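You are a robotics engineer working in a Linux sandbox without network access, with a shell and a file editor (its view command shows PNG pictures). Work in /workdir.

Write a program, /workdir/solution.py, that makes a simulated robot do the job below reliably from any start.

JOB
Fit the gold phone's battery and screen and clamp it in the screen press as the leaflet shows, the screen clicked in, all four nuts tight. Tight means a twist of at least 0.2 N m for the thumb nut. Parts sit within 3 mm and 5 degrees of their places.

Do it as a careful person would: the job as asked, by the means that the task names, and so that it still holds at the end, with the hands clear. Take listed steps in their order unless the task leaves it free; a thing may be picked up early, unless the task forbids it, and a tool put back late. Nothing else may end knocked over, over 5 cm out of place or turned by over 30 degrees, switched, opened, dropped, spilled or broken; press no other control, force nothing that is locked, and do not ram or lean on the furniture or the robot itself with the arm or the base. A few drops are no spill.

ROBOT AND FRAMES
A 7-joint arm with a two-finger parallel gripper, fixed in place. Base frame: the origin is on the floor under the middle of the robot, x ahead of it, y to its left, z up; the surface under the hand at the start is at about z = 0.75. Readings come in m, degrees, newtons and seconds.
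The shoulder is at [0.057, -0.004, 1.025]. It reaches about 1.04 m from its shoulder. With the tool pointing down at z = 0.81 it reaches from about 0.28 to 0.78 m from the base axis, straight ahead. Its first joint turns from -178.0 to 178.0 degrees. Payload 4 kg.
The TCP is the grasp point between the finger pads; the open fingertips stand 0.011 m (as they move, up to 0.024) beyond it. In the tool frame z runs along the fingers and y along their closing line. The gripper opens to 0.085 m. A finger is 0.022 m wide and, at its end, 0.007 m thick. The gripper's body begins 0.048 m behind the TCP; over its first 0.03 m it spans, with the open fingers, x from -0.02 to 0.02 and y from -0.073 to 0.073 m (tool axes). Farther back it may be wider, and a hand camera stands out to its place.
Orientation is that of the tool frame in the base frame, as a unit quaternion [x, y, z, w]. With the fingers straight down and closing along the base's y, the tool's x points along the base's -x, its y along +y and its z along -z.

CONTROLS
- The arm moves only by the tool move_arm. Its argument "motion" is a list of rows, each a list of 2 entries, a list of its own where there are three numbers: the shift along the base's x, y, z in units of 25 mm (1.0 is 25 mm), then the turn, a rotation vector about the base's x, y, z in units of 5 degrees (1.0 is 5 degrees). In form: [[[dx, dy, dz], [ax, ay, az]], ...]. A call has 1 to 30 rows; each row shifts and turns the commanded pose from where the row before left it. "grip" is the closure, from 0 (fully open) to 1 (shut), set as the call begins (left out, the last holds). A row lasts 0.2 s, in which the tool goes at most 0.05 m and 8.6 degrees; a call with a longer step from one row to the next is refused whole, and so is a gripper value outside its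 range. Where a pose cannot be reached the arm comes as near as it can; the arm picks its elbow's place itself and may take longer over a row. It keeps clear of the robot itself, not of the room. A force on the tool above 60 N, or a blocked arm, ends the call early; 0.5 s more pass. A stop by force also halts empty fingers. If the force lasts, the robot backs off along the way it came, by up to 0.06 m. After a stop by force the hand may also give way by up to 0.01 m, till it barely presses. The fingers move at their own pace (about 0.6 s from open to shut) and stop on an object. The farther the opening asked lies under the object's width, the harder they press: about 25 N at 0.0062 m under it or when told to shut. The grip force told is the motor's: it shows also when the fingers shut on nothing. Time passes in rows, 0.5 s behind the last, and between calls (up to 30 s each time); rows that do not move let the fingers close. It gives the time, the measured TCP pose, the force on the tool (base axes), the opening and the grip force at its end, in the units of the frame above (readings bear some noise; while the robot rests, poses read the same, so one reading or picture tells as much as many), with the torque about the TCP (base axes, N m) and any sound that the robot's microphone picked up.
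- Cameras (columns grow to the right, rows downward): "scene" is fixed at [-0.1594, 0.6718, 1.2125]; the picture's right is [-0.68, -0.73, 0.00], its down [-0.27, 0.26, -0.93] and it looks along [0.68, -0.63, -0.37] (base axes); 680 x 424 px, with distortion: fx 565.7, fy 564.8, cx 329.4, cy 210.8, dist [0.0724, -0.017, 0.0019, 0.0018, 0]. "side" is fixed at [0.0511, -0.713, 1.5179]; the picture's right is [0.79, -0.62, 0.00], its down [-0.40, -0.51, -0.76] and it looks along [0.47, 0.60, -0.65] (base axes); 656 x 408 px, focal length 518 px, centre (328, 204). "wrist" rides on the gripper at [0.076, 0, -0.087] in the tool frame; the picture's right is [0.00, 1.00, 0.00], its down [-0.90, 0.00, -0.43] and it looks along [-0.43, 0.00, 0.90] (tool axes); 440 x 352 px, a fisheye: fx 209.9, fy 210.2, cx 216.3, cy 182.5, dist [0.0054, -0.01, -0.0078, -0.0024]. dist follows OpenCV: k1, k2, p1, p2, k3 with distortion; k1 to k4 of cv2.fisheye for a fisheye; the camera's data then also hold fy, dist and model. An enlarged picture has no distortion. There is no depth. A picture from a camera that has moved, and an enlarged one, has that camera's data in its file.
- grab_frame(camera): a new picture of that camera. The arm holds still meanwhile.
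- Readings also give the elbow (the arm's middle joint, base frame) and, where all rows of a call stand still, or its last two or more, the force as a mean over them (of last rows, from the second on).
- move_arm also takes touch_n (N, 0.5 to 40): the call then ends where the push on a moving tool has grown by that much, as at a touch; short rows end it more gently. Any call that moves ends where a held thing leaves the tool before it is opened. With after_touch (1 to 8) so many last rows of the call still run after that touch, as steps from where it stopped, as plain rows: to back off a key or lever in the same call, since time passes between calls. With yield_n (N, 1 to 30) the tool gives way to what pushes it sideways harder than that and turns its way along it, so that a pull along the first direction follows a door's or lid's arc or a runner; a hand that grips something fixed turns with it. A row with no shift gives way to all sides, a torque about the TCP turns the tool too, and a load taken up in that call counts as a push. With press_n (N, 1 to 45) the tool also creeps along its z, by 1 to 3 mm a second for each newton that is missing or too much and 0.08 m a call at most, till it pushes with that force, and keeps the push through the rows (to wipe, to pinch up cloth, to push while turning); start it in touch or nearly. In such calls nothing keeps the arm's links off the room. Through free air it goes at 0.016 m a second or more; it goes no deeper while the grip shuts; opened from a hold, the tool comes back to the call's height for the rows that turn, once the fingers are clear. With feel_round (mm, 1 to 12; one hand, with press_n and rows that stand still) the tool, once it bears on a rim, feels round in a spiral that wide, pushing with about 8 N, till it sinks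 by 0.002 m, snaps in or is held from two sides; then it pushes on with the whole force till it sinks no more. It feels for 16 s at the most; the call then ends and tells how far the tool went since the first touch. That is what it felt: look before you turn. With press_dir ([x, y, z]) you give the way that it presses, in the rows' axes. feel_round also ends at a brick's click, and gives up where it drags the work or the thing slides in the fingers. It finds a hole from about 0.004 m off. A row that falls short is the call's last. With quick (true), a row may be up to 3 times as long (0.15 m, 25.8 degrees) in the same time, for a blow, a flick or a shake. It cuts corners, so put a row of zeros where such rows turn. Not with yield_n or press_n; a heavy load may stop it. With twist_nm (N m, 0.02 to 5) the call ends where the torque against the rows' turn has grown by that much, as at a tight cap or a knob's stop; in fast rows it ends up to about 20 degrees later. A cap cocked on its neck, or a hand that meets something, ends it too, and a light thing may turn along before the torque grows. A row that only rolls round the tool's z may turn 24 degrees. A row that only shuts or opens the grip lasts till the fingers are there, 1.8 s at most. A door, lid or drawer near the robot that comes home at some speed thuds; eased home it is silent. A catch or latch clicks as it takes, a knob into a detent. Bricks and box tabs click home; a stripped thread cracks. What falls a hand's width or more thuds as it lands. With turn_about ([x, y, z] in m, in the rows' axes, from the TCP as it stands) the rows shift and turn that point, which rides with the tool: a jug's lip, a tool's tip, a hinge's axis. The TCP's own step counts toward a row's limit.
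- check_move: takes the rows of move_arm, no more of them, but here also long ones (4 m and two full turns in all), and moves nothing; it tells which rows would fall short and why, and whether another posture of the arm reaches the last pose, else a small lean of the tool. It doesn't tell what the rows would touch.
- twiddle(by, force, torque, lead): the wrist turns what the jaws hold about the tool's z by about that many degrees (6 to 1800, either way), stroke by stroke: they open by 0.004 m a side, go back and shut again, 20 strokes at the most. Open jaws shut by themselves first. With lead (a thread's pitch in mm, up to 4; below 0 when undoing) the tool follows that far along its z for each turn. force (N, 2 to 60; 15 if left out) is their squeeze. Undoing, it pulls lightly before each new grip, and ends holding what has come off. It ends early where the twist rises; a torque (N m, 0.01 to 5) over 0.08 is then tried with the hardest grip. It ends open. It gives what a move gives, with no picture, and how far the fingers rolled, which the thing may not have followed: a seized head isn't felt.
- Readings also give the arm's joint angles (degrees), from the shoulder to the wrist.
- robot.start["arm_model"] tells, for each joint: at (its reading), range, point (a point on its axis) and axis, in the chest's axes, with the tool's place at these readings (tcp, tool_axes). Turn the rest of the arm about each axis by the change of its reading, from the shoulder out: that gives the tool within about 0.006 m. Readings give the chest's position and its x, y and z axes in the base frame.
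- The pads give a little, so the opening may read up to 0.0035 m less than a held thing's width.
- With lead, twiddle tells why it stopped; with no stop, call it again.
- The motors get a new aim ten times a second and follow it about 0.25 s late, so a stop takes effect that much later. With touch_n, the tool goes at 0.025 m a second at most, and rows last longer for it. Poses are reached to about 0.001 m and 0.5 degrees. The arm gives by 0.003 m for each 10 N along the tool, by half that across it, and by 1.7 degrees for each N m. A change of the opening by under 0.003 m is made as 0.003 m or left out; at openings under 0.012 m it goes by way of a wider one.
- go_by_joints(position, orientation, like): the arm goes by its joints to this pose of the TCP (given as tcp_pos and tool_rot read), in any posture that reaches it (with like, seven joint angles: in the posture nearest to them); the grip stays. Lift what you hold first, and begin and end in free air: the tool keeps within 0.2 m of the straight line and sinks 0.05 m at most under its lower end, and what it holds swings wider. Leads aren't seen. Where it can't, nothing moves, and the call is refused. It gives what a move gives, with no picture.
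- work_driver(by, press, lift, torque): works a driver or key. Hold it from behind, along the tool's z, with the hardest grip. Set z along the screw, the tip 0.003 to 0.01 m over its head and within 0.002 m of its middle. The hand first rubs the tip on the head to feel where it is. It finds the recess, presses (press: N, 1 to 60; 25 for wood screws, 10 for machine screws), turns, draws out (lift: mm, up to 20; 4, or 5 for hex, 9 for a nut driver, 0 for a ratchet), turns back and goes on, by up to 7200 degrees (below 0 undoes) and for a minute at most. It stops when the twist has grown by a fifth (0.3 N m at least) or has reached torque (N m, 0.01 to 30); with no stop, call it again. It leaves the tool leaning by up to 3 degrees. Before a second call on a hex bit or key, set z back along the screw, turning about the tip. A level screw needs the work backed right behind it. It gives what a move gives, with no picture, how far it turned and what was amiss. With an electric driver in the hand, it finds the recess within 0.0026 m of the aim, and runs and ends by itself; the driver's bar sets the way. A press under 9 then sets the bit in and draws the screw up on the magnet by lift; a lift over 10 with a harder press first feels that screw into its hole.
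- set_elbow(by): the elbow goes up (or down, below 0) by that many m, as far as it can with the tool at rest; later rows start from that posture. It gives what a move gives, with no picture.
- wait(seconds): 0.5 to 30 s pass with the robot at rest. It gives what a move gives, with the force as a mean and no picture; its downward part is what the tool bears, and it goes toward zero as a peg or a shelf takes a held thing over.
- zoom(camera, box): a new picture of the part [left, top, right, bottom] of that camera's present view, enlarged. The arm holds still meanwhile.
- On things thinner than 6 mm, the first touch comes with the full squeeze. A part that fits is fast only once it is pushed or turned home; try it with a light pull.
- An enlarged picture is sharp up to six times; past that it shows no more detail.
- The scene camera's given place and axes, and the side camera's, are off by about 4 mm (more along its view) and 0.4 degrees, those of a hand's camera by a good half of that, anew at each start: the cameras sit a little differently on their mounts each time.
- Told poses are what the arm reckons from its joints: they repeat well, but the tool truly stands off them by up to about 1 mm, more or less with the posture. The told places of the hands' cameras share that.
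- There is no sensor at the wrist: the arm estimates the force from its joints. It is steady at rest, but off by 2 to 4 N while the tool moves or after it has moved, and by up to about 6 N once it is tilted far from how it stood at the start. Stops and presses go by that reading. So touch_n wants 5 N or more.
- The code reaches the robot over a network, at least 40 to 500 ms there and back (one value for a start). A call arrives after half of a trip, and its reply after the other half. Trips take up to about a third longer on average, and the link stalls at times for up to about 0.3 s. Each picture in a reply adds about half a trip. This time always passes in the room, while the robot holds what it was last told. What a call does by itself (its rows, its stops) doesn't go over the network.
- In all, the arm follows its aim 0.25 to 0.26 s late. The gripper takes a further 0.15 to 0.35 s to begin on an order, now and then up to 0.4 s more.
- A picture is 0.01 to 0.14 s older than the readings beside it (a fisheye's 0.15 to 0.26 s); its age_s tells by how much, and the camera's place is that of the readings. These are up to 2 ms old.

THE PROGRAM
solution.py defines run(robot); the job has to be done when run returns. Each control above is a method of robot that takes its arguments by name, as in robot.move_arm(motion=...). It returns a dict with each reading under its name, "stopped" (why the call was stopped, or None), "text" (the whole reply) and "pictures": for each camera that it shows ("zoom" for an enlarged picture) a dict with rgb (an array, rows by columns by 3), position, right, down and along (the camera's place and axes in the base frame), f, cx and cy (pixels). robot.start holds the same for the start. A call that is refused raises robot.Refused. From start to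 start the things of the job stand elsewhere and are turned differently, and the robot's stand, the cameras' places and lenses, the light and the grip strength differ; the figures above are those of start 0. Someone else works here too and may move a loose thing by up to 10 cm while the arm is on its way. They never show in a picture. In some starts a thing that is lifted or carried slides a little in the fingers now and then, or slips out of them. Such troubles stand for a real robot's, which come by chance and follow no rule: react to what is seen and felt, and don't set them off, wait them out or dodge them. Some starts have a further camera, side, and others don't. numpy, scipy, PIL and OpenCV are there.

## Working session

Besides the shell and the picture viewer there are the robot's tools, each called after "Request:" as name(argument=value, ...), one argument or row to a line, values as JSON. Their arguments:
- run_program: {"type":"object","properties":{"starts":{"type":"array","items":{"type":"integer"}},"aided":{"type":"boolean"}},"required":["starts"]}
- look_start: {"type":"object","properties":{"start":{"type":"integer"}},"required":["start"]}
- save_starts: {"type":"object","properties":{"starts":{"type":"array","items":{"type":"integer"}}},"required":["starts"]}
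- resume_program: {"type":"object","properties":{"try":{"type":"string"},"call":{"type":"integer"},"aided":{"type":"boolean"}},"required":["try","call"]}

Start 0 reads:
clock: 0.0
tcp_pos: [0.4568, 0.0539, 1.0369]
tool_rot: [0.0, 1.0, 0.0, 0.0]
wrist_force: [0.0, 0.0, 0.0]
wrist_torque: [0.0, 0.0, 0.0]
finger_gap: 0.0851
gripper_force: 0.1
joint angles: [-36.0, 25.1, -64.1, 91.2, 22.9, 78.2, 149.3]
elbow: [0.195, -0.1091, 1.4082]
chest position: [-0.0001, -0.0001, 1.0247]
chest axes: [[1.0, 0.0004, 0.0], [-0.0004, 1.0, 0.0], [0.0, 0.0, 1.0]]
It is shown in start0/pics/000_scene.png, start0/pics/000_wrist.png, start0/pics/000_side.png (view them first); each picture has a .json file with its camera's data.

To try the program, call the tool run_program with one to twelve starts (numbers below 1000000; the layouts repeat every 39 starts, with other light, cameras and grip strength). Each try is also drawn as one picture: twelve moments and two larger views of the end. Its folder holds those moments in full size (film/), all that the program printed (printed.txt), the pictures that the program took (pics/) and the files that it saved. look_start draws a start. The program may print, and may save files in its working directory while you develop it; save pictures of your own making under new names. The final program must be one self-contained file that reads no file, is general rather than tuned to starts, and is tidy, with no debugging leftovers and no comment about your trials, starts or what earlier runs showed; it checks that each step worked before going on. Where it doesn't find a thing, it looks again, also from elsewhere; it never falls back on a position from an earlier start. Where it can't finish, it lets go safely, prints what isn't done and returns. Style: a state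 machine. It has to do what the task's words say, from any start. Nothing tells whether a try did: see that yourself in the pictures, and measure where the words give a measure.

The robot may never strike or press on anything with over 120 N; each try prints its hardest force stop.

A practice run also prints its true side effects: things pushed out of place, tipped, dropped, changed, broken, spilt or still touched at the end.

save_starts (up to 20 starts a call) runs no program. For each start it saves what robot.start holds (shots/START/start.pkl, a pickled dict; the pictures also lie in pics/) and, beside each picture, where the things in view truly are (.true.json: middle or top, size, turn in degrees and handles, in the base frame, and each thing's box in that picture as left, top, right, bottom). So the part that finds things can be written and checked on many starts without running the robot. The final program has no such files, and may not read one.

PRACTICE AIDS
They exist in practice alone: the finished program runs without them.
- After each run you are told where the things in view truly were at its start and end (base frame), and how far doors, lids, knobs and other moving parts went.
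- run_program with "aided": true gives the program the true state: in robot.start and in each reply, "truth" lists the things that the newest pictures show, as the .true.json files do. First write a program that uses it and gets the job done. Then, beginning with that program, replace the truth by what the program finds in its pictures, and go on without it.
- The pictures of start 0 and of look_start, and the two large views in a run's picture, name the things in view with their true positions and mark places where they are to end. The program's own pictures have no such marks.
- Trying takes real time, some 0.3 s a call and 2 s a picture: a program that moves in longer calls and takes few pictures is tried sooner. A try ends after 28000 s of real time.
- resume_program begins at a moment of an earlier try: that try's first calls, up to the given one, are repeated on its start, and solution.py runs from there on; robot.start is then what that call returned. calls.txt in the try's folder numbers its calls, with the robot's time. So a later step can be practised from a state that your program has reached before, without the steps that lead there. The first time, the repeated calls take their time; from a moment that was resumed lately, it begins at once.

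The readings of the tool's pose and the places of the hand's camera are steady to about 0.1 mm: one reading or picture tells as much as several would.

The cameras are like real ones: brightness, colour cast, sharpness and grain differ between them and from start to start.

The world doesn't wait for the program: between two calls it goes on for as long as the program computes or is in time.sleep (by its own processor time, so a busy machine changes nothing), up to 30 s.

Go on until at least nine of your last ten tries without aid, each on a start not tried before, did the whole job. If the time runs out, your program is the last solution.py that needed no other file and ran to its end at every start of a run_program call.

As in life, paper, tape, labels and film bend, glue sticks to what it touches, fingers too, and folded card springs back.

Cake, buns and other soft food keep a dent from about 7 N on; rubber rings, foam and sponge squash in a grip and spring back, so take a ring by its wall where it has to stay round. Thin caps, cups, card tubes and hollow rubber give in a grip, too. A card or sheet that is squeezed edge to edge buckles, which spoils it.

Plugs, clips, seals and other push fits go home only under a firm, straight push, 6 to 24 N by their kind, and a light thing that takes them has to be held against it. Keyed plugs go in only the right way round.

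```bash
cd /workdir; ls -laR . | head -50; cat start0/pics/*.json; nproc; free -g; python3 -c "import cv2, scipy, numpy; print(cv2.__version__, scipy.__version__, numpy.__version__)"
```

```text
.:
total 16
drwxr-xr-x  4 agent agent 4096 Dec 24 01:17 .
drwxr-xr-x 22 root  root  4096 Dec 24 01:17 ..
drwxr-xr-x  2 agent agent 4096 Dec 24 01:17 pics
drwxr-xr-x  3 agent agent 4096 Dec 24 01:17 start0

./pics:
total 8
drwxr-xr-x 2 agent agent 4096 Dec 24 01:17 .
drwxr-xr-x 4 agent agent 4096 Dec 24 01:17 ..

./start0:
total 12
drwxr-xr-x 3 agent agent 4096 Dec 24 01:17 .
drwxr-xr-x 4 agent agent 4096 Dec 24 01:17 ..
drwxr-xr-x 2 agent agent 4096 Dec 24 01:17 pics

./start0/pics:
total 1168
drwxr-xr-x 2 agent agent   4096 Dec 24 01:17 .
drwxr-xr-x 3 agent agent   4096 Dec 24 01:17 ..
-rw-r--r-- 1 agent agent    276 Jan  1  1970 000_scene.json
-rw-r--r-- 1 agent agent 467790 Jan  1  1970 000_scene.png
-rw-r--r-- 1 agent agent    196 Jan  1  1970 000_side.json
-rw-r--r-- 1 agent agent 462295 Jan  1  1970 000_side.png
-rw-r--r-- 1 agent agent    272 Jan  1  1970 000_wrist.json
-rw-r--r-- 1 agent agent 241478 Jan  1  1970 000_wrist.png
{"position": [-0.1594, 0.6718, 1.2125], "right": [-0.6833, -0.7302, 0.0], "down": [-0.2737, 0.2561, -0.9271], "along": [0.6769, -0.6335, -0.3748], "f": 565.7, "cx": 329.4, "cy": 210.8, "fy": 564.8, "dist": [0.0724, -0.017, 0.0019, 0.0018, 0], "model": "radial", "age_s": 0.02}{"position": [0.0511, -0.713, 1.5179], "right": [0.788, -0.6157, 0.0], "down": [-0.4019, -0.5144, -0.7575], "along": [0.4664, 0.5969, -0.6528], "f": 518.1, "cx": 328.0, "cy": 204.0, "age_s": 0.03}{"position": [0.3816, 0.0534, 1.1245], "right": [-0.0001, 1.0, 0.0008], "down": [0.9027, -0.0003, 0.4302], "along": [0.4302, 0.0008, -0.9027], "f": 209.9, "cx": 216.3, "cy": 182.5, "fy":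 210.2, "dist": [0.0054, -0.01, -0.0078, -0.0024], "model": "fisheye", "age_s": 0.233}2
               total        used        free      shared  buff/cache   available
Mem:               3           0           3           0           0           3
Swap:              0           0           0
4.12.0 1.16.1 2.3.5
```

View /workdir/start0/pics/000_scene.png

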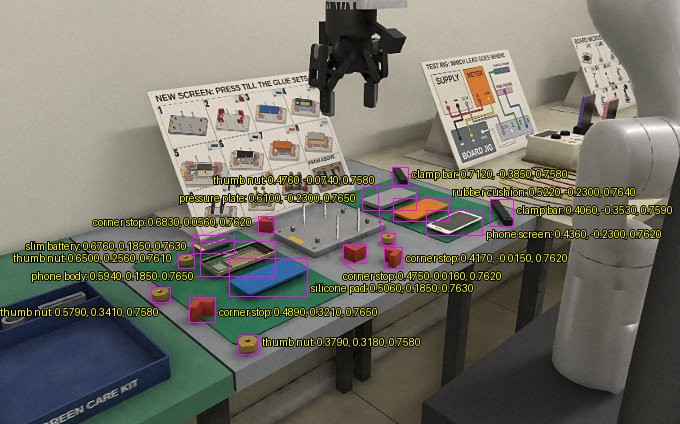

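View /workdir/start0/pics/000_wrist.png

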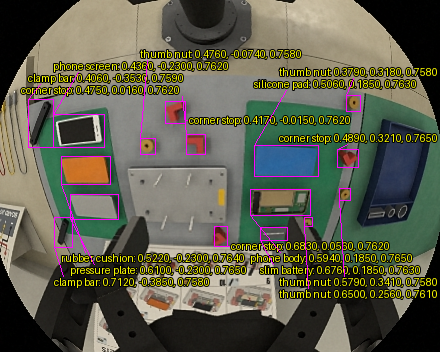

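View /workdir/start0/pics/000_side.png

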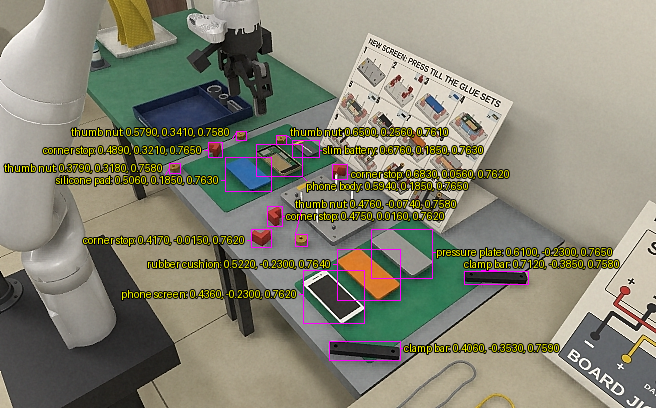

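Request:
save_starts(
  starts=[0,1,2,3,4,5,6,7,8,9,10,11,12,13,14,15,16,17,18,19],
)

```text
shots/0: start.pkl, pics/000_scene.true.json, pics/000_wrist.true.json, pics/000_side.true.json
shots/1: start.pkl, pics/000_scene.true.json, pics/000_wrist.true.json, pics/000_side.true.json
shots/2: start.pkl, pics/000_scene.true.json, pics/000_wrist.true.json, pics/000_side.true.json
shots/3: start.pkl, pics/000_scene.true.json, pics/000_wrist.true.json, pics/000_side.true.json
shots/4: start.pkl, pics/000_scene.true.json, pics/000_wrist.true.json, pics/000_side.true.json
shots/5: start.pkl, pics/000_scene.true.json, pics/000_wrist.true.json, pics/000_side.true.json
shots/6: start.pkl, pics/000_scene.true.json, pics/000_wrist.true.json, pics/000_side.true.json
shots/7: start.pkl, pics/000_scene.true.json, pics/000_wrist.true.json, pics/000_side.true.json
shots/8: start.pkl, pics/000_scene.true.json, pics/000_wrist.true.json, pics/000_side.true.json
shots/9: start.pkl, pics/000_scene.true.json, pics/000_wrist.true.json, pics/000_side.true.json
shots/10: start.pkl, pics/000_scene.true.json, pics/000_wrist.true.json, pics/000_side.true.json
shots/11: start.pkl, pics/000_scene.true.json, pics/000_wrist.true.json, pics/000_side.true.json
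shots/12: start.pkl, pics/000_scene.true.json, pics/000_wrist.true.json, pics/000_side.true.json
shots/13: start.pkl, pics/000_scene.true.json, pics/000_wrist.true.json, pics/000_side.true.json
shots/14: start.pkl, pics/000_scene.true.json, pics/000_wrist.true.json, pics/000_side.true.json
shots/15: start.pkl, pics/000_scene.true.json, pics/000_wrist.true.json, pics/000_side.true.json
shots/16: start.pkl, pics/000_scene.true.json, pics/000_wrist.true.json, pics/000_side.true.json
shots/17: start.pkl, pics/000_scene.true.json, pics/000_wrist.true.json, pics/000_side.true.json
shots/18: start.pkl, pics/000_scene.true.json, pics/000_wrist.true.json, pics/000_side.true.json
shots/19: start.pkl, pics/000_scene.true.json, pics/000_wrist.true.json, pics/000_side.true.json
```

```bash
cd /workdir; ls shots/0 shots/0/pics; cat shots/0/pics/*wrist.true.json; python3 -c "
import pickle
d=pickle.load(open('shots/0/start.pkl','rb'))
for k,v in d.items():
    if k!='pictures': print(k,v)
for k,v in d['pictures'].items(): print(k,{a:(b if a!='rgb' else b.shape) for a,b in v.items()})
"
```

```text
shots/0:
pics
start.pkl

shots/0/pics:
000_scene.json
000_scene.png
000_scene.true.json
000_side.json
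000_side.png
000_side.true.json
000_wrist.json
000_wrist.png
000_wrist.true.json
{"time_s": 0.0, "things": [{"name": "corner stop", "centre": [0.489, 0.321, 0.765], "size": [0.028, 0.028, 0.024], "yaw": 130.0, "tilt": 0, "foot_top_z": [0.753, 0.777], "box": [337, 149, 358, 167]}, {"name": "corner stop", "centre": [0.417, -0.015, 0.762], "size": [0.028, 0.028, 0.024], "yaw": 16.0, "tilt": 0, "foot_top_z": [0.75, 0.774], "box": [165, 101, 185, 123]}, {"name": "corner stop", "centre": [0.683, 0.056, 0.762], "size": [0.028, 0.028, 0.024], "yaw": -142.0, "tilt": 0, "foot_top_z": [0.75, 0.774], "box": [214, 226, 227, 246]}, {"name": "corner stop", "centre": [0.475, 0.016, 0.762], "size": [0.028, 0.028, 0.024], "yaw": -90.0, "tilt": 0, "foot_top_z": [0.75, 0.774], "box": [186, 134, 205, 154]}, {"name": "silicone pad", "centre": [0.506, 0.185, 0.763], "size": [0.122, 0.058, 0.005], "yaw": -90.0, "tilt": 0, "foot_top_z": [0.761, 0.766], "box": [254, 145, 318, 176]}, {"name": "phone body", "centre": [0.594, 0.185, 0.765], "size": [0.122, 0.058, 0.007], "yaw": -90.0, "tilt": 0, "foot_top_z": [0.761, 0.768], "box": [250, 189, 310, 215]}, {"name": "slim battery", "centre": [0.676, 0.185, 0.763], "size": [0.068, 0.034, 0.004], "yaw": -90.0, "tilt": 0, "foot_top_z": [0.761, 0.765], "box": [260, 227, 287, 240]}, {"name": "rubber cushion", "centre": [0.522, -0.23, 0.764], "size": [0.122, 0.058, 0.006], "yaw": -90.0, "tilt": 0, "foot_top_z": [0.761, 0.767], "box": [61, 156, 110, 184]}, {"name": "pressure plate", "centre": [0.61, -0.23, 0.765], "size": [0.122, 0.058, 0.009], "yaw": -90.0, "tilt": 0, "foot_top_z": [0.761, 0.77], "box": [70, 194, 118, 219]}, {"name": "clamp bar", "centre": [0.406, -0.353, 0.759], "size": [0.018, 0.118, 0.012], "yaw": -134.0, "tilt": 0, "foot_top_z": [0.753,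 0.765], "box": [28, 99, 53, 147]}, {"name": "clamp bar", "centre": [0.712, -0.385, 0.758], "size": [0.018, 0.118, 0.012], "yaw": -129.0, "tilt": 3, "foot_top_z": [0.75, 0.767], "box": [54, 217, 72, 247]}, {"name": "phone screen", "centre": [0.436, -0.23, 0.762], "size": [0.119, 0.055, 0.002], "yaw": -90.0, "tilt": 0, "foot_top_z": [0.761, 0.763], "box": [53, 114, 104, 147]}, {"name": "thumb nut", "centre": [0.579, 0.341, 0.758], "size": [0.026, 0.025, 0.016], "yaw": -51.0, "tilt": 0, "foot_top_z": [0.75, 0.766], "box": [339, 188, 350, 200]}, {"name": "thumb nut", "centre": [0.476, -0.074, 0.758], "size": [0.026, 0.025, 0.016], "yaw": 59.0, "tilt": 0, "foot_top_z": [0.75, 0.766], "box": [140, 138, 155, 154]}, {"name": "thumb nut", "centre": [0.379, 0.318, 0.758], "size": [0.026, 0.025, 0.016], "yaw": 15.0, "tilt": 0, "foot_top_z": [0.75, 0.766], "box": [346, 95, 360, 111]}, {"name": "thumb nut", "centre": [0.65, 0.256, 0.761], "size": [0.026, 0.025, 0.016], "yaw": 176.0, "tilt": 0, "foot_top_z": [0.753, 0.769], "box": [304, 217, 312, 226]}]}stopped None
text clock: 0.0
tcp_pos: [0.4568, 0.0539, 1.0369]
tool_rot: [0.0, 1.0, 0.0, 0.0]
wrist_force: [0.0, 0.0, 0.0]
wrist_torque: [0.0, 0.0, 0.0]
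finger_gap: 0.0851
gripper_force: 0.1
joint angles: [-36.0, 25.1, -64.1, 91.2, 22.9, 78.2, 149.3]
elbow: [0.195, -0.1091, 1.4082]
chest position: [-0.0001, -0.0001, 1.0247]
chest axes: [[1.0, 0.0004, 0.0], [-0.0004, 1.0, 0.0], [0.0, 0.0, 1.0]]
clock 0.0
tcp_pos [0.4568, 0.0539, 1.0369]
tool_rot [0.0, 1.0, 0.0, 0.0]
wrist_force [0.0, 0.0, 0.0]
wrist_torque [0.0, 0.0, 0.0]
finger_gap 0.0851
gripper_force 0.1
joint angles [-36.0, 25.1, -64.1, 91.2, 22.9, 78.2, 149.3]
elbow [0.195, -0.1091, 1.4082]
chest position [-0.0001, -0.0001, 1.0247]
chest axes [[1.0, 0.0004, 0.0], [-0.0004, 1.0, 0.0], [0.0, 0.0, 1.0]]
arm_model {'at': [-36.02, 25.1, -64.09, 91.18, 22.93, 78.22, 149.26], 'range': [[-175.0, 175.0], [-126.0, 126.0], [-175.0, 175.0], [2.0, 145.0], [-175.0, 175.0], [-117.0, 117.0], [-175.0, 175.0]], 'point': [[0.06, 0.0, -0.1284], [0.0568, -0.0043, 0.0], [0.1253, -0.062, 0.1905], [0.1949, -0.1092, 0.3835], [0.3678, 0.0003, 0.3434], [0.4569, 0.0534, 0.3217], [0.4568, 0.0536, 0.1543]], 'axis': [[0.0, 0.0, 1.0], [0.588, 0.8088, 0.0], [-0.3431, 0.2495, -0.9056], [-0.4018, 0.8324, 0.3816], [-0.8417, -0.4999, 0.204], [-0.5106, 0.8598, 0.0003], [0.0, -0.0003, 1.0]], 'slides': [False, False, False, False, False, False, False], 'tcp': [0.4568, 0.0537, 0.0122], 'tool_axes': [[-1.0, 0.0007, 0.0], [0.0007, 1.0, 0.0003], [0.0, 0.0003, -1.0]]}
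scene {'position': array([-0.1594,  0.6718,  1.2125]), 'right': array([-0.6833, -0.7302,  0.    ]), 'down': array([-0.2737,  0.2561, -0.9271]), 'along': array([ 0.6769, -0.6335, -0.3748]), 'f': 565.7, 'cx': 329.4, 'cy': 210.8, 'fy': 564.8, 'dist': array([ 0.0724, -0.017 ,  0.0019,  0.0018,  0.    ]), 'model': 'radial', 'age_s': 0.02, 'rgb': (424, 680, 3)}
wrist {'position': array([0.3816, 0.0534, 1.1245]), 'right': array([-1.e-04,  1.e+00,  8.e-04]), 'down': array([ 9.027e-01, -3.000e-04,  4.302e-01]), 'along': array([ 4.302e-01,  8.000e-04, -9.027e-01]), 'f': 209.9, 'cx': 216.3, 'cy': 182.5, 'fy': 210.2, 'dist': array([ 0.0054, -0.01  , -0.0078, -0.0024]), 'model': 'fisheye', 'age_s': 0.233, 'rgb': (352, 440, 3)}
side {'position': array([ 0.0511, -0.713 ,  1.5179]), 'right': array([ 0.788 , -0.6157,  0.    ]), 'down': array([-0.4019, -0.5144, -0.7575]), 'along': array([ 0.4664,  0.5969, -0.6528]), 'f': 518.1, 'cx': 328.0, 'cy': 204.0, 'age_s': 0.03, 'rgb': (408, 656, 3)}
```

```bash
cd /workdir; cat > solution.py <<'E'
def run(robot):
    r=robot.zoom(camera="scene", box=[140,65,360,225]); print(r['text']); print({k:(v if k!='rgb' else v.shape) for k,v in r['pictures']['zoom'].items()})
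    r=robot.zoom(camera="scene", box=[150,80,260,160])
    r=robot.zoom(camera="scene", box=[235,70,345,150])
    r=robot.zoom(camera="scene", box=[160,140,280,225])
    r=robot.zoom(camera="scene", box=[250,130,360,215])
    r=robot.zoom(camera="wrist", box=[110,150,240,250]); print(r['text']); print({k:(v if k!='rgb' else v.shape) for k,v in r['pictures']['zoom'].items()})
    r=robot.zoom(camera="wrist", box=[240,170,330,250])
    r=robot.zoom(camera="wrist", box=[135,90,215,160])
    r=robot.zoom(camera="wrist", box=[40,100,130,230])
    r=robot.zoom(camera="scene", box=[265,190,395,275])
    r=robot.move_arm(motion=[[[0,0,0.1],[0,0,0]]]); print(r['text']); print(r.keys(), r['pictures'].keys())
E
python3 - <<'E'
from PIL import Image
ims=[Image.open(f'shots/{i}/pics/000_wrist.png') for i in range(20)]
print([i.size for i in ims])
W,H=480,384
for k in range(2):
  m=Image.new('RGB',(W*4,H*3))
  for j,i in enumerate(ims[k*12:k*12+12]): m.paste(i,((j%4)*W,(j//4)*H))
  m.save(f'pics/m{k}.png')
E
```

```text
[(440, 352), (440, 352), (440, 352), (440, 352), (440, 352), (440, 352), (440, 352), (440, 352), (440, 352), (440, 352), (440, 352), (440, 352), (440, 352), (440, 352), (440, 352), (440, 352), (440, 352), (440, 352), (440, 352), (440, 352)]
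```

Request:
run_program(
  starts=[0],
  aided=true,
)

```text
start 0: the program ran to its end; ended at 2 s after 11 calls; force stops 0; side effects: none; picture: runs/002_start0/film.png
truly, at the start (base frame, m): corner stop middle [0.489, 0.321, 0.765], turned 130.0 degrees; corner stop middle [0.417, -0.015, 0.762], turned 16.0 degrees; corner stop middle [0.683, 0.056, 0.762], turned -142.0 degrees; corner stop middle [0.475, 0.016, 0.762], turned -90.0 degrees; silicone pad middle [0.506, 0.185, 0.763], turned -90.0 degrees; phone body middle [0.594, 0.185, 0.765], turned -90.0 degrees; slim battery middle [0.676, 0.185, 0.763], turned -90.0 degrees; rubber cushion middle [0.522, -0.23, 0.764], turned -90.0 degrees; pressure plate middle [0.61, -0.23, 0.765], turned -90.0 degrees; clamp bar middle [0.406, -0.353, 0.759], turned -134.0 degrees; clamp bar middle [0.712, -0.385, 0.758], turned -129.0 degrees; phone screen middle [0.436, -0.23, 0.762], turned -90.0 degrees; thumb nut middle [0.579, 0.341, 0.758], turned -51.0 degrees; thumb nut middle [0.476, -0.074, 0.758], turned 59.0 degrees; thumb nut middle [0.379, 0.318, 0.758], turned 15.0 degrees; thumb nut middle [0.65, 0.256, 0.761], turned 176.0 degrees
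truly, at the end (base frame, m): corner stop middle [0.489, 0.321, 0.765], turned 130.0 degrees; corner stop middle [0.417, -0.015, 0.762], turned 16.0 degrees; corner stop middle [0.683, 0.056, 0.762], turned -142.0 degrees; corner stop middle [0.475, 0.016, 0.762], turned -90.0 degrees; silicone pad middle [0.506, 0.185, 0.763], turned -90.0 degrees; phone body middle [0.594, 0.185, 0.765], turned -90.0 degrees; slim battery middle [0.676, 0.185, 0.763], turned -90.0 degrees; rubber cushion middle [0.522, -0.23, 0.764], turned -90.0 degrees; pressure plate middle [0.61, -0.23, 0.765], turned -90.0 degrees; clamp bar middle [0.406, -0.353, 0.759], turned -134.0 degrees; clamp bar middle [0.712, -0.385, 0.758], turned -129.0 degrees; phone screen middle [0.436, -0.23, 0.762], turned -90.0 degrees; thumb nut middle [0.579, 0.341, 0.758], turned -51.0 degrees; thumb nut middle [0.476, -0.074, 0.758], turned 59.0 degrees; thumb nut middle [0.379, 0.318, 0.758], turned 15.0 degrees; thumb nut middle [0.65, 0.256, 0.761], turned 176.0 degrees
2.65 times; it has an f, cx and cy of its own
{'position': array([-0.1594,  0.6718,  1.2125]), 'right': array([-0.6833, -0.7302,  0.    ]), 'down': array([-0.2737,  0.2561, -0.9271]), 'along': array([ 0.6769, -0.6335, -0.3748]), 'f': 1499.7, 'cx': 548.9, 'cy': 385.7, 'age_s': 0.044, 'rgb': (423, 680, 3)}
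3.02 times; it has an f, cx and cy of its own
{'position': array([0.3816, 0.0532, 1.1244]), 'right': array([3.e-04, 1.e+00, 8.e-04]), 'down': array([ 9.028e-01, -6.000e-04,  4.302e-01]), 'along': array([ 4.302e-01,  7.000e-04, -9.028e-01]), 'f': 633.6, 'cx': 365.5, 'cy': 158.1, 'age_s': 0.245, 'rgb': (440, 440, 3)}
clock: 2.4
tcp_pos: [0.457, 0.0538, 1.0396]
tool_rot: [0.0, 1.0, 0.0, 0.0]
wrist_force: [-1.6, -1.1, -0.7]
wrist_torque: [0.14, -0.25, 0.01]
finger_gap: 0.0851
gripper_force: 0.1
joint angles: [-36.1, 25.0, -64.2, 90.9, 22.8, 78.6, 149.4]
elbow: [0.194, -0.1089, 1.4089]
joints allow a turn about the tool's z of: [350.0, -60.0]
chest position: [-0.0001, -0.0001, 1.0247]
chest axes: [[1.0, 0.0, 0.0], [0.0, 1.0, 0.0], [0.0, 0.0, 1.0]]
dict_keys(['stopped', 'text', 'clock', 'tcp_pos', 'tool_rot', 'wrist_force', 'wrist_torque', 'finger_gap', 'gripper_force', 'joint angles', 'elbow', "joints allow a turn about the tool's z of", 'chest position', 'chest axes', 'truth', 'pictures']) dict_keys([])
```

View /workdir/pics/m0.png

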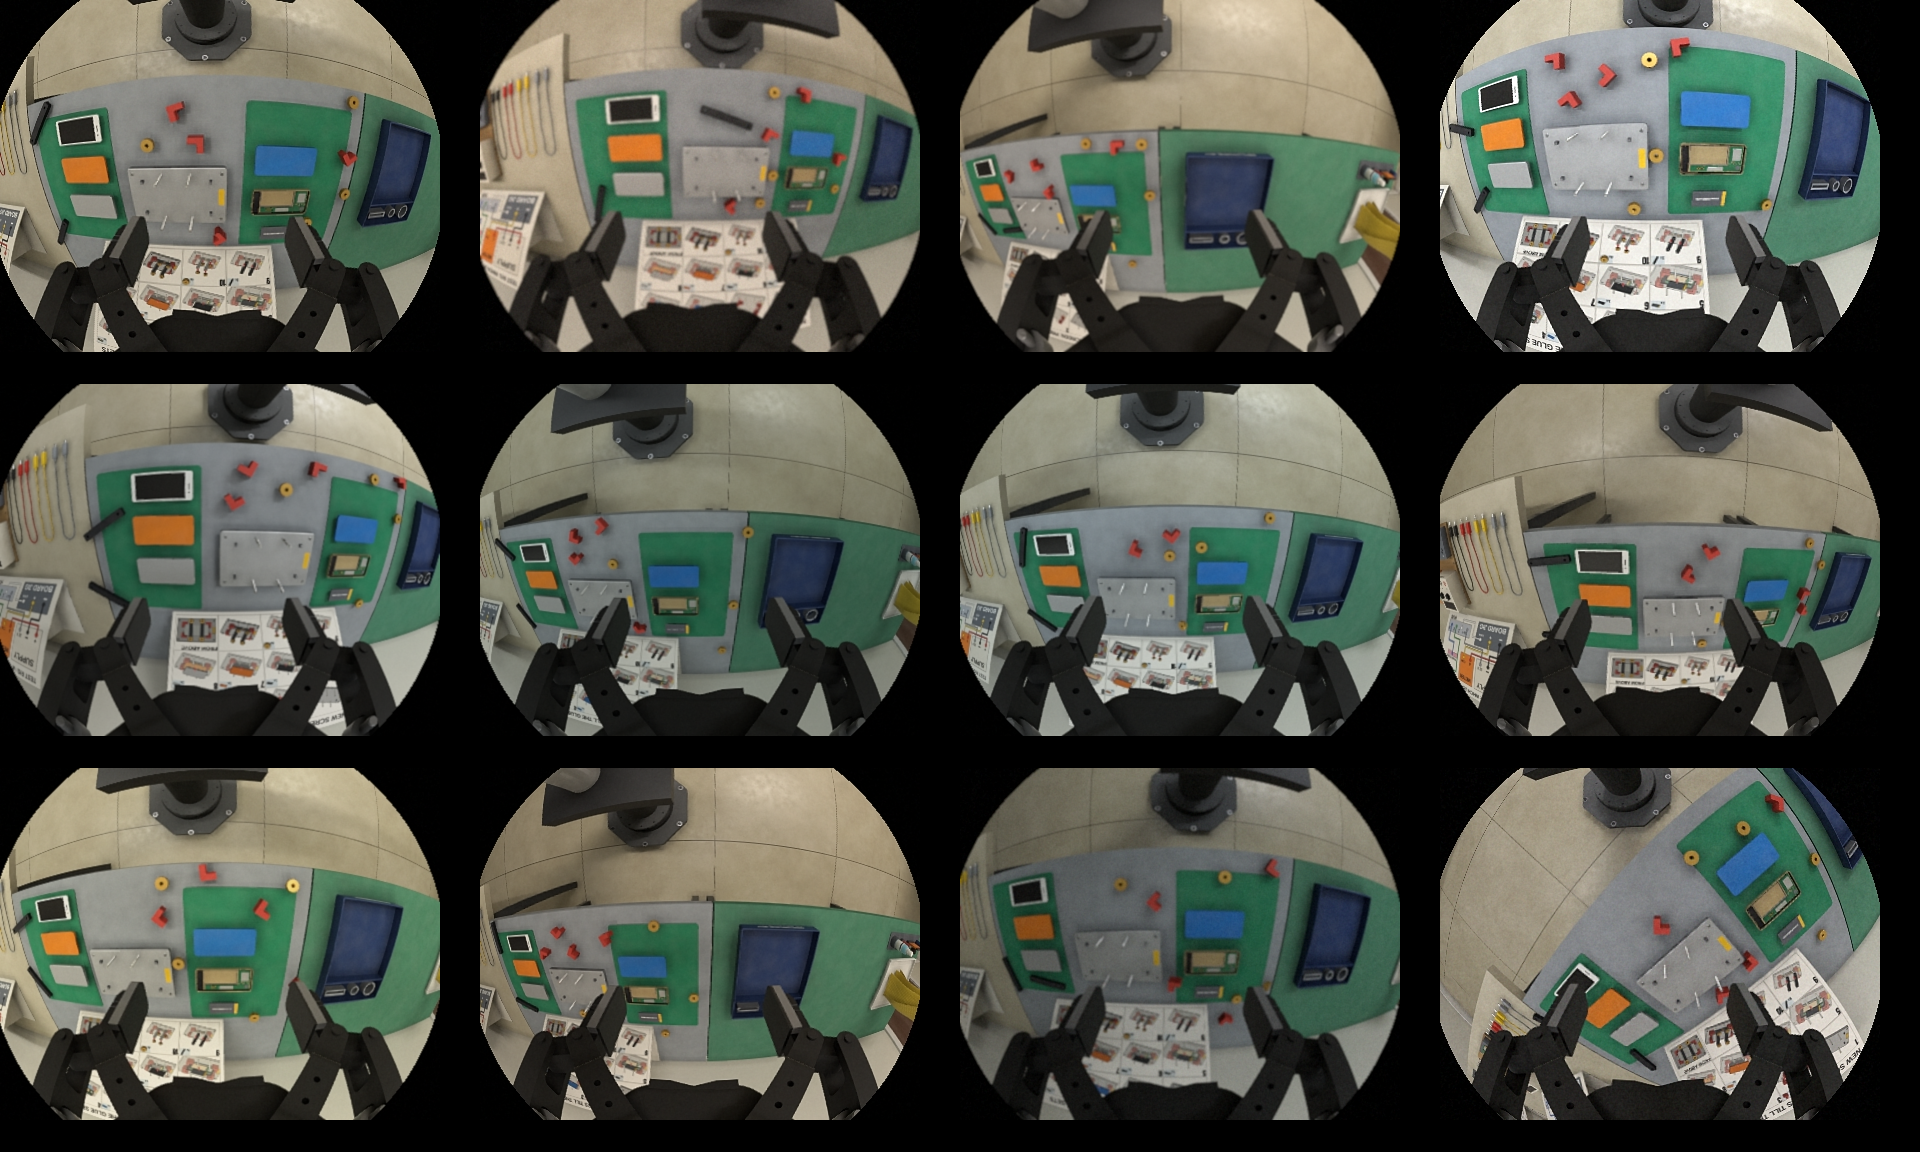

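```bash
cd /workdir; ls runs/002_start0 runs/002_start0/pics runs/002_start0/film; cat runs/002_start0/calls.txt; python3 - <<'E'
from PIL import Image
import glob
f=sorted(glob.glob('runs/002_start0/pics/*zoom*.png'))
print(f)
ims=[Image.open(x) for x in f]
m=Image.new('RGB',(1360,850))
for j,i in enumerate(ims[1:5]): m.paste(i,((j%2)*680,(j//2)*425))
m.save('pics/a.png')
m=Image.new('RGB',(1760,880))
for j,i in enumerate(ims[5:10]): m.paste(i,((j%4)*440,(j//4)*440))
m.save('pics/b.png')
E
```

```text
runs/002_start0:
calls.txt
film
film.png
pics
printed.txt
solution.py

runs/002_start0/film:
00_0s.png
01_0s.png
02_0s.png
03_0s.png
04_0s.png
05_0s.png
06_2s.png
07_2s.png
08_2s.png
09_2s.png
10_2s.png
11_2s.png

runs/002_start0/pics:
000_scene.json
000_scene.png
000_side.json
000_side.png
000_wrist.json
000_wrist.png
001_zoom.json
001_zoom.png
002_zoom.json
002_zoom.png
003_zoom.json
003_zoom.png
004_zoom.json
004_zoom.png
005_zoom.json
005_zoom.png
006_zoom.json
006_zoom.png
007_zoom.json
007_zoom.png
008_zoom.json
008_zoom.png
009_zoom.json
009_zoom.png
010_zoom.json
010_zoom.png
1 0.1 s zoom
2 0.2 s zoom
3 0.4 s zoom
4 0.6 s zoom
5 0.8 s zoom
6 0.9 s zoom
7 1.1 s zoom
8 1.2 s zoom
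9 1.4 s zoom
10 1.6 s zoom
11 2.4 s move_arm
['runs/002_start0/pics/001_zoom.png', 'runs/002_start0/pics/002_zoom.png', 'runs/002_start0/pics/003_zoom.png', 'runs/002_start0/pics/004_zoom.png', 'runs/002_start0/pics/005_zoom.png', 'runs/002_start0/pics/006_zoom.png', 'runs/002_start0/pics/007_zoom.png', 'runs/002_start0/pics/008_zoom.png', 'runs/002_start0/pics/009_zoom.png', 'runs/002_start0/pics/010_zoom.png']
```

View /workdir/pics/a.png

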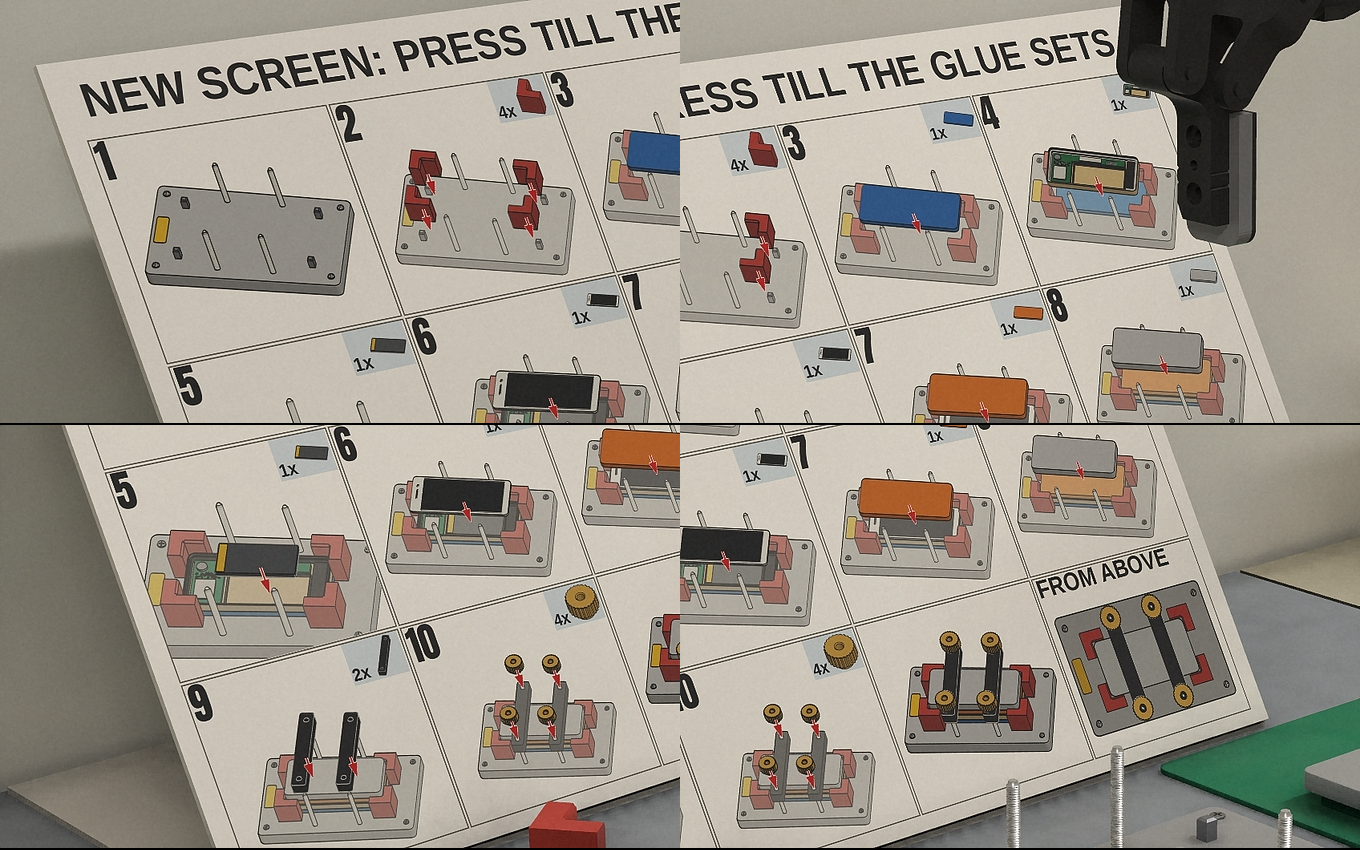

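View /workdir/pics/b.png

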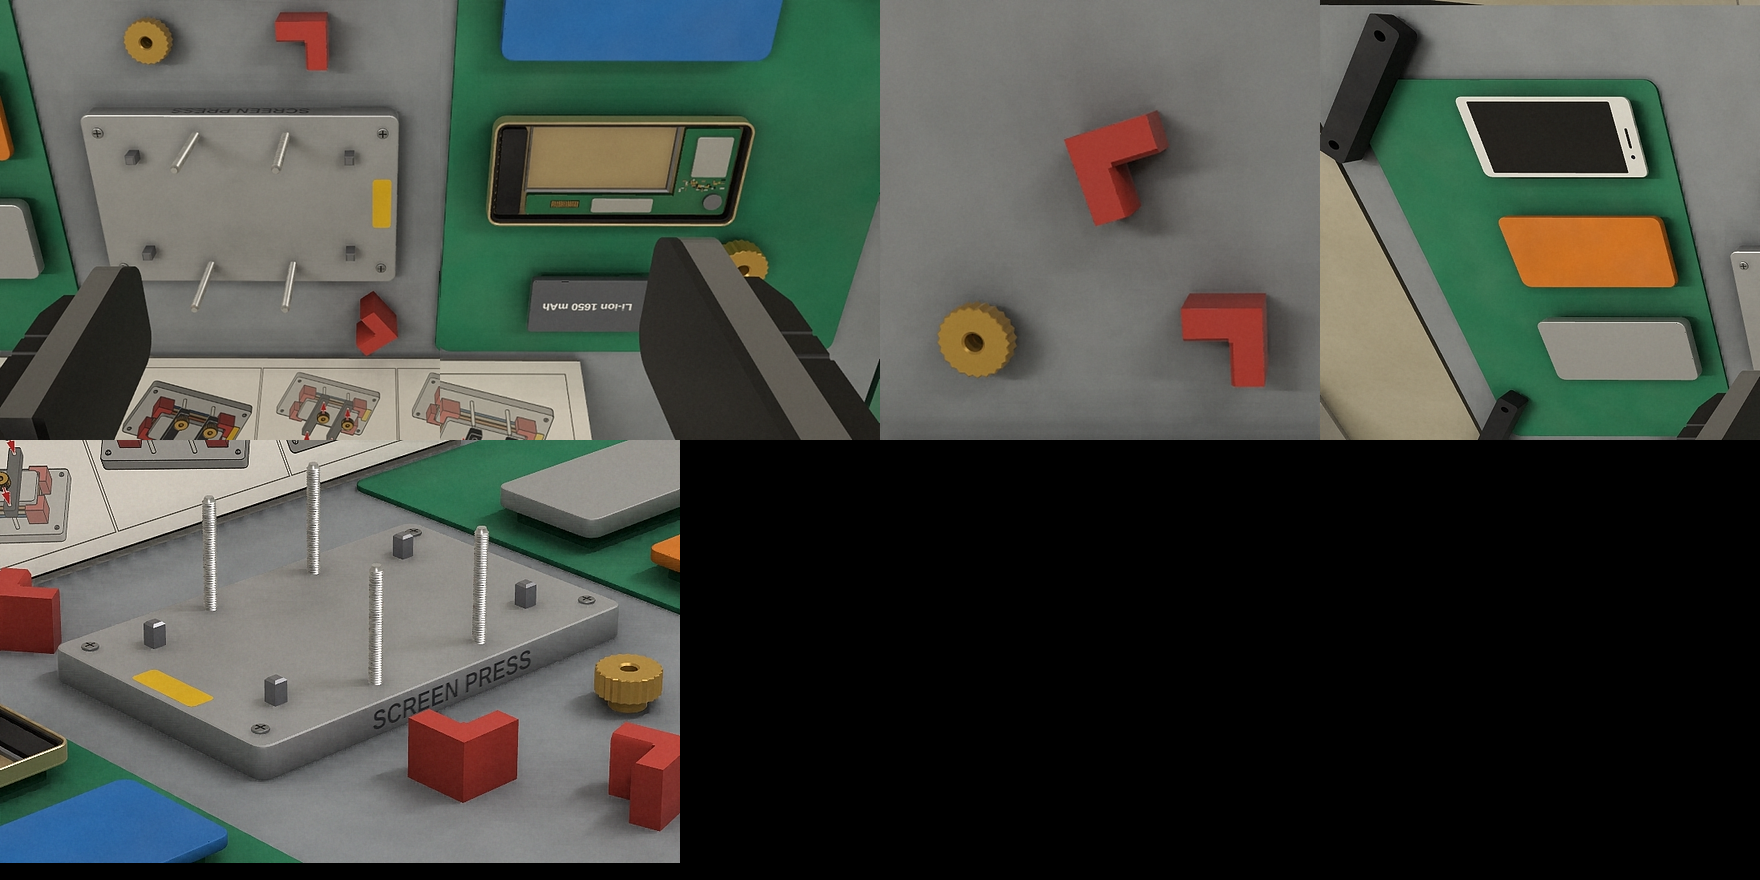

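```bash
cd /workdir; python3 - <<'E'
import json,glob,pickle,numpy as np
for s in range(20):
    d=pickle.load(open(f'shots/{s}/start.pkl','rb'))
    T={}
    for f in glob.glob(f'shots/{s}/pics/*.true.json'):
        for t in json.load(open(f))['things']:
            T[(t['name'],tuple(t.get('centre',[0])))]=t
    pad=[t for t in T.values() if t['name']=='silicone pad'][0]
    a=np.radians(pad['yaw']+90); R=np.array([[np.cos(a),-np.sin(a)],[np.sin(a),np.cos(a)]])
    print(s,d['tcp_pos'],d['tool_rot'],d['joint angles'],'pad',pad['centre'],pad['yaw'],list(d['pictures']), d['chest position'][2], np.round(d['pictures']['scene']['position'],2))
    o=''
    for k,t in sorted(T.items()):
        p=R.T@(np.array(t['centre'][:2])-pad['centre'][:2])+[0.506,0.185]
        r=np.hypot(*t['centre'][:2])
        if s<3 or t['name'] in('corner stop','clamp bar','thumb nut'):
          o+=f" {t['name'].split()[-1][:3]}({p[0]*1000:.0f},{p[1]*1000:.0f},{t['foot_top_z'][0]*1000:.0f}{',t%d'%t['tilt'] if t['tilt'] else ''},r{r*100:.0f})"
    print('   ',o)
from PIL import Image
ims=[Image.open(f'shots/{i}/pics/000_scene.png').resize((476,297)) for i in range(20)]
m=Image.new('RGB',(476*4,297*5))
for j,i in enumerate(ims): m.paste(i,((j%4)*476,(j//4)*297))
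m.save('pics/a.png')
E
```

```text
0 [0.4568, 0.0539, 1.0369] [0.0, 1.0, 0.0, 0.0] [-36.0, 25.1, -64.1, 91.2, 22.9, 78.2, 149.3] pad [0.506, 0.185, 0.763] -90.0 ['scene', 'wrist', 'side'] 1.0247 [-0.16  0.67  1.21]
     bar(406,-353,753,r54) bar(712,-385,750,t3,r81) sto(417,-15,750,r42) sto(475,16,750,r48) sto(489,321,753,r58) sto(683,56,750,r69) bod(594,185,761,r62) scr(436,-230,761,r49) pla(610,-230,761,r65) cus(522,-230,761,r57) pad(506,185,761,r54) bat(676,185,761,r70) nut(379,318,750,r49) nut(476,-74,750,r48) nut(579,341,750,r67) nut(650,256,753,r70)
1 [0.4222, -0.1453, 1.1133] [0.0, 1.0, 0.0, 0.0] [3.4, 10.9, 32.2, 83.2, -5.8, 87.5, -151.5] pad [0.456, 0.135, 0.763] -90.0 ['scene', 'wrist', 'side'] 1.0249 [-0.1  -0.86  1.16]
     bar(458,-28,750,r42) bar(673,-351,753,r74) sto(394,142,750,t10,r36) sto(494,70,750,r44) sto(540,277,753,r54) sto(671,-5,750,r62) bod(594,185,761,r56) scr(436,-230,761,r48) pla(610,-230,761,r63) cus(522,-230,761,r55) pad(506,185,761,r48) bat(676,185,761,r64) nut(397,72,750,r35) nut(589,89,750,r54) nut(625,287,753,r62) nut(665,68,750,r62)
2 [0.3875, 0.2474, 1.1107] [0.0, 1.0, 0.0, 0.0] [31.9, 13.5, -6.6, 79.1, 1.5, 87.4, 141.6] pad [0.556, 0.035, 0.763] -90.0 ['scene', 'wrist', 'side'] 1.0249 [-0.01 -1.25  1.43]
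     bar(652,-351,753,r86) bar(658,-188,753,r78) sto(383,266,750,r45) sto(417,31,750,r48) sto(450,-97,750,r56) sto(498,54,750,r56) bod(594,185,761,r64) scr(420,-225,761,r60) pla(594,-216,761,r74) cus(506,-221,761,r67) pad(506,185,761,r56) bat(676,185,761,r73) nut(371,190,750,r42) nut(378,321,750,r46) nut(504,332,748,t14,r58) nut(750,261,750,r81)
3 [0.5399, -0.0611, 1.0255] [-0.001, 1.0, 0.0, 0.0] [18.8, 28.4, 43.1, 79.3, -19.3, 79.7, -155.8] pad [0.495, 0.039, 0.763] -89.0 ['scene', 'wrist', 'side'] 1.0246 [-0.03 -1.37  1.28]
     bar(490,-392,750,t2,r73) bar(686,-383,750,t3,r86) sto(403,124,753,r39) sto(407,-88,750,r47) sto(445,1,750,r46) sto(484,-64,750,r52) nut(424,74,750,r42) nut(587,83,750,r58) nut(695,318,753,r70) nut(696,37,750,r70)
4 [0.4883, -0.1804, 1.061] [-0.001, 1.0, -0.001, 0.001] [4.3, 24.3, 43.0, 78.2, -16.4, 83.7, -142.1] pad [0.506, 0.135, 0.763] -90.0 ['scene', 'wrist', 'side'] 1.0248 [ 0.05 -0.99  1.1 ]
     bar(502,-370,753,r65) bar(678,-398,750,t2,r81) sto(372,315,750,r46) sto(392,65,750,r39) sto(398,-75,750,r42) sto(461,-97,750,r48) nut(384,218,750,r42) nut(437,1,750,r44) nut(464,322,753,r54) nut(708,261,753,r74)
5 [0.3922, 0.2401, 1.1214] [0.0, 1.0, 0.0, 0.0] [28.8, 13.5, -9.2, 77.3, 2.2, 89.3, 142.2] pad [0.556, 0.185, 0.763] -90.0 ['scene', 'wrist', 'side'] 1.0247 [0.04 0.8  1.14]
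     bar(418,-387,750,t3,r61) bar(690,-405,750,r84) sto(375,13,750,r43) sto(395,-59,750,r45) sto(452,-72,750,r51) sto(674,75,750,r73) nut(394,356,750,r57) nut(473,33,750,r52) nut(593,338,750,r73) nut(772,320,750,r88)
6 [0.4537, 0.0728, 1.1117] [-0.001, 1.0, 0.0, 0.0] [-32.5, 22.3, -64.7, 79.5, 20.1, 90.5, 149.9] pad [0.606, 0.185, 0.763] -90.0 ['scene', 'wrist', 'side'] 1.0249 [-0.14 -0.7   1.18]
     bar(434,-343,753,r63) bar(684,-361,753,r86) sto(410,65,750,r51) sto(444,-13,750,r54) sto(632,298,753,r79) sto(708,325,753,r87) nut(368,286,750,r55) nut(440,131,753,r56) nut(462,61,750,r57) nut(669,96,742,t49,r77)
7 [0.4237, -0.2403, 1.0747] [0.0, 1.0, 0.0, 0.0] [-16.2, 17.6, 24.6, 81.2, -7.3, 82.7, -139.3] pad [0.606, 0.035, 0.763] -90.0 ['scene', 'wrist', 'side'] 1.0247 [0.13 0.65 1.21]
     bar(423,-343,753,r72) bar(657,-380,750,t2,r92) sto(400,23,750,r52) sto(456,-18,750,r58) sto(523,317,753,r64) sto(578,340,750,t6,r70) nut(376,288,750,r50) nut(435,355,750,r57) nut(601,90,750,r70) nut(677,35,750,r79)
8 [0.4148, 0.1178, 1.0563] [0.001, 1.0, 0.0, 0.0] [-33.7, 24.3, -74.9, 92.8, 23.7, 81.3, 136.2] pad [0.506, 0.135, 0.763] -90.0 ['scene', 'wrist', 'side'] 1.0248 [0.26 0.83 1.15]
     bar(442,-368,750,t3,r61) bar(631,-371,750,t3,r76) sto(369,153,750,r38) sto(436,257,753,r48) sto(451,64,750,r45) sto(617,358,750,r69) nut(387,69,750,r39) nut(391,311,748,t13,r47) nut(554,89,750,r56) nut(708,262,753,r74)
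9 [0.3771, 0.2681, 1.1212] [-0.001, 1.0, 0.0, 0.0] [38.3, 13.9, -2.3, 76.5, 0.5, 89.5, 139.6] pad [0.556, 0.135, 0.763] -90.0 ['scene', 'wrist', 'side'] 1.0248 [ 0.05 -0.87  1.09]
     bar(414,-365,753,r62) bar(689,-326,753,r83) sto(404,-45,750,r46) sto(427,105,750,t11,r48) sto(464,-5,750,r52) sto(472,-116,750,r55) nut(399,224,753,r48) nut(599,313,753,r70) nut(685,-44,750,r74) nut(747,223,750,r82)
10 [0.4495, -0.0956, 1.0827] [0.0, 1.0, 0.0, -0.001] [0.0, 12.3, 17.9, 86.1, -3.8, 82.3, -162.0] pad [0.506, -0.015, 0.763] -90.0 ['scene', 'wrist', 'side'] 1.0249 [-0.15 -0.86  1.23]
     bar(647,-382,753,r87) bar(664,-247,753,r80) sto(382,302,750,t8,r40) sto(459,68,750,r48) sto(653,104,750,t14,r66) sto(773,240,750,r77) nut(408,199,753,r41) nut(423,-2,750,r47) nut(665,335,743,t49,r68) nut(699,258,753,r70)
11 [0.4649, 0.1486, 1.036] [0.0, 1.0, 0.0, 0.001] [-13.4, 25.0, -50.3, 86.0, 19.4, 78.1, 141.6] pad [0.39, 0.313, 0.763] -46.0 ['scene', 'wrist', 'side'] 1.0248 [-0.26  0.47  1.2 ]
     bar(478,-412,750,t3,r80) bar(742,-325,750,t3,r92) sto(450,307,753,r45) sto(483,-8,750,r53) sto(664,68,750,r68) sto(695,-22,750,r73) nut(450,217,753,r44) nut(589,320,753,r59) nut(432,109,753,r44) nut(754,253,750,r75)
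12 [0.3688, -0.2749, 1.0768] [0.0, 1.0, 0.0, 0.0] [-32.0, 14.0, 13.1, 84.7, -3.2, 81.6, -134.9] pad [0.556, -0.015, 0.763] -90.0 ['scene', 'wrist', 'side'] 1.0247 [-0.15  0.81  1.42]
     bar(540,-377,753,r83) bar(669,-404,750,t2,r94) sto(376,289,750,r44) sto(451,-88,750,r58) sto(490,50,750,r56) sto(620,284,753,r68) nut(388,-6,750,r48) nut(435,334,742,t49,r50) nut(656,98,748,t13,r71) nut(675,336,750,r74)
13 [0.3008, 0.3482, 1.0292] [-0.001, 1.0, 0.0, 0.001] [53.6, 16.9, -2.1, 89.6, 0.7, 73.5, 124.3] pad [0.556, 0.185, 0.763] -90.0 ['scene', 'wrist', 'side'] 1.0248 [-0.1  -0.65  1.17]
     bar(579,-384,750,t2,r74) bar(706,-336,750,t3,r83) sto(378,302,750,t6,r52) sto(430,166,753,r51) sto(444,-16,750,r49) sto(678,-2,750,r73) nut(486,341,750,r64) nut(594,94,750,r65) nut(702,288,753,r81) nut(812,247,750,r90)
14 [0.3358, 0.3141, 1.0485] [0.003, 1.0, 0.0, 0.001] [49.0, 15.4, 0.5, 88.0, -0.1, 76.6, 131.3] pad [0.506, 0.035, 0.763] -90.0 ['scene', 'wrist', 'side'] 1.0247 [-0.36 -1.08  1.32]
     bar(422,-71,750,r48) bar(516,-404,750,r76) sto(424,45,750,r44) sto(498,-4,750,r52) sto(666,281,753,r68) sto(676,96,750,t6,r68) nut(386,309,750,r42) nut(411,356,750,r46) nut(460,330,748,t17,r49) nut(574,342,750,r61)
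15 [0.3736, -0.2676, 1.0353] [-0.002, 1.0, 0.0, 0.0] [-29.9, 15.1, 14.0, 91.2, -3.7, 74.2, -135.3] pad [0.506, 0.035, 0.763] -90.0 ['scene', 'wrist', 'side'] 1.0246 [0.25 0.71 1.23]
     bar(449,-70,750,r50) bar(686,-278,753,r81) sto(418,306,753,r45) sto(438,238,753,r45) sto(489,337,750,t6,r52) sto(578,321,753,r60) nut(368,281,750,r39) nut(377,108,750,r38) nut(437,35,750,r45) nut(484,282,753,r50)
16 [0.3517, -0.2954, 1.0903] [0.0, 1.0, 0.001, 0.0] [-45.2, 14.1, 0.6, 81.9, -0.2, 84.0, -134.2] pad [0.456, 0.035, 0.763] -90.0 ['scene', 'wrist', 'side'] 1.0248 [-0.17  0.82  1.44]
     bar(519,-358,753,r69) bar(677,-62,750,r66) sto(372,186,750,r32) sto(427,148,753,r38) sto(451,-23,750,r44) sto(480,27,750,r45) nut(374,340,750,r38) nut(399,237,753,r36) nut(688,290,753,r65) nut(778,244,750,r73)
17 [0.4204, 0.1862, 1.1084] [0.0, 1.0, 0.0, 0.0] [5.6, 14.9, -29.2, 79.7, 7.2, 87.3, 145.6] pad [0.556, 0.035, 0.763] -90.0 ['scene', 'wrist', 'side'] 1.025 [0.01 0.58 1.15]
     bar(499,-389,750,t2,r77) bar(703,-343,753,r90) sto(373,-13,750,r45) sto(385,318,750,t7,r47) sto(431,-93,750,r54) sto(482,7,750,r55) nut(400,231,753,r46) nut(428,-27,750,r51) nut(438,58,750,r50) nut(687,64,750,r74)
18 [0.4402, -0.318, 1.0551] [0.0, 1.0, 0.0, -0.001] [-29.6, 26.1, 17.4, 71.6, -7.6, 83.4, -133.8] pad [0.506, 0.135, 0.763] -90.0 ['scene', 'wrist', 'side'] 1.0248 [ 0.04 -0.87  1.11]
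     bar(576,-378,750,t3,r72) bar(684,-257,753,r75) sto(383,353,750,r49) sto(487,40,750,r49) sto(522,319,753,r59) sto(656,250,753,r69) nut(424,32,750,r42) nut(459,-51,750,r47) nut(595,87,750,r60) nut(601,317,753,r66)
19 [0.4522, -0.0838, 1.0843] [0.0, 1.0, 0.0, 0.0] [1.8, 12.2, 18.0, 86.0, -3.8, 82.4, -163.7] pad [0.556, 0.135, 0.763] -90.0 ['scene', 'wrist', 'side'] 1.0247 [0.27 0.81 1.18]
     bar(462,-353,753,r65) bar(637,-393,750,r82) sto(399,355,750,r54) sto(408,32,750,r46) sto(440,180,753,r51) sto(499,289,753,r60) nut(371,279,750,r48) nut(476,24,750,r53) nut(564,296,753,r66) nut(793,246,750,r87)
```

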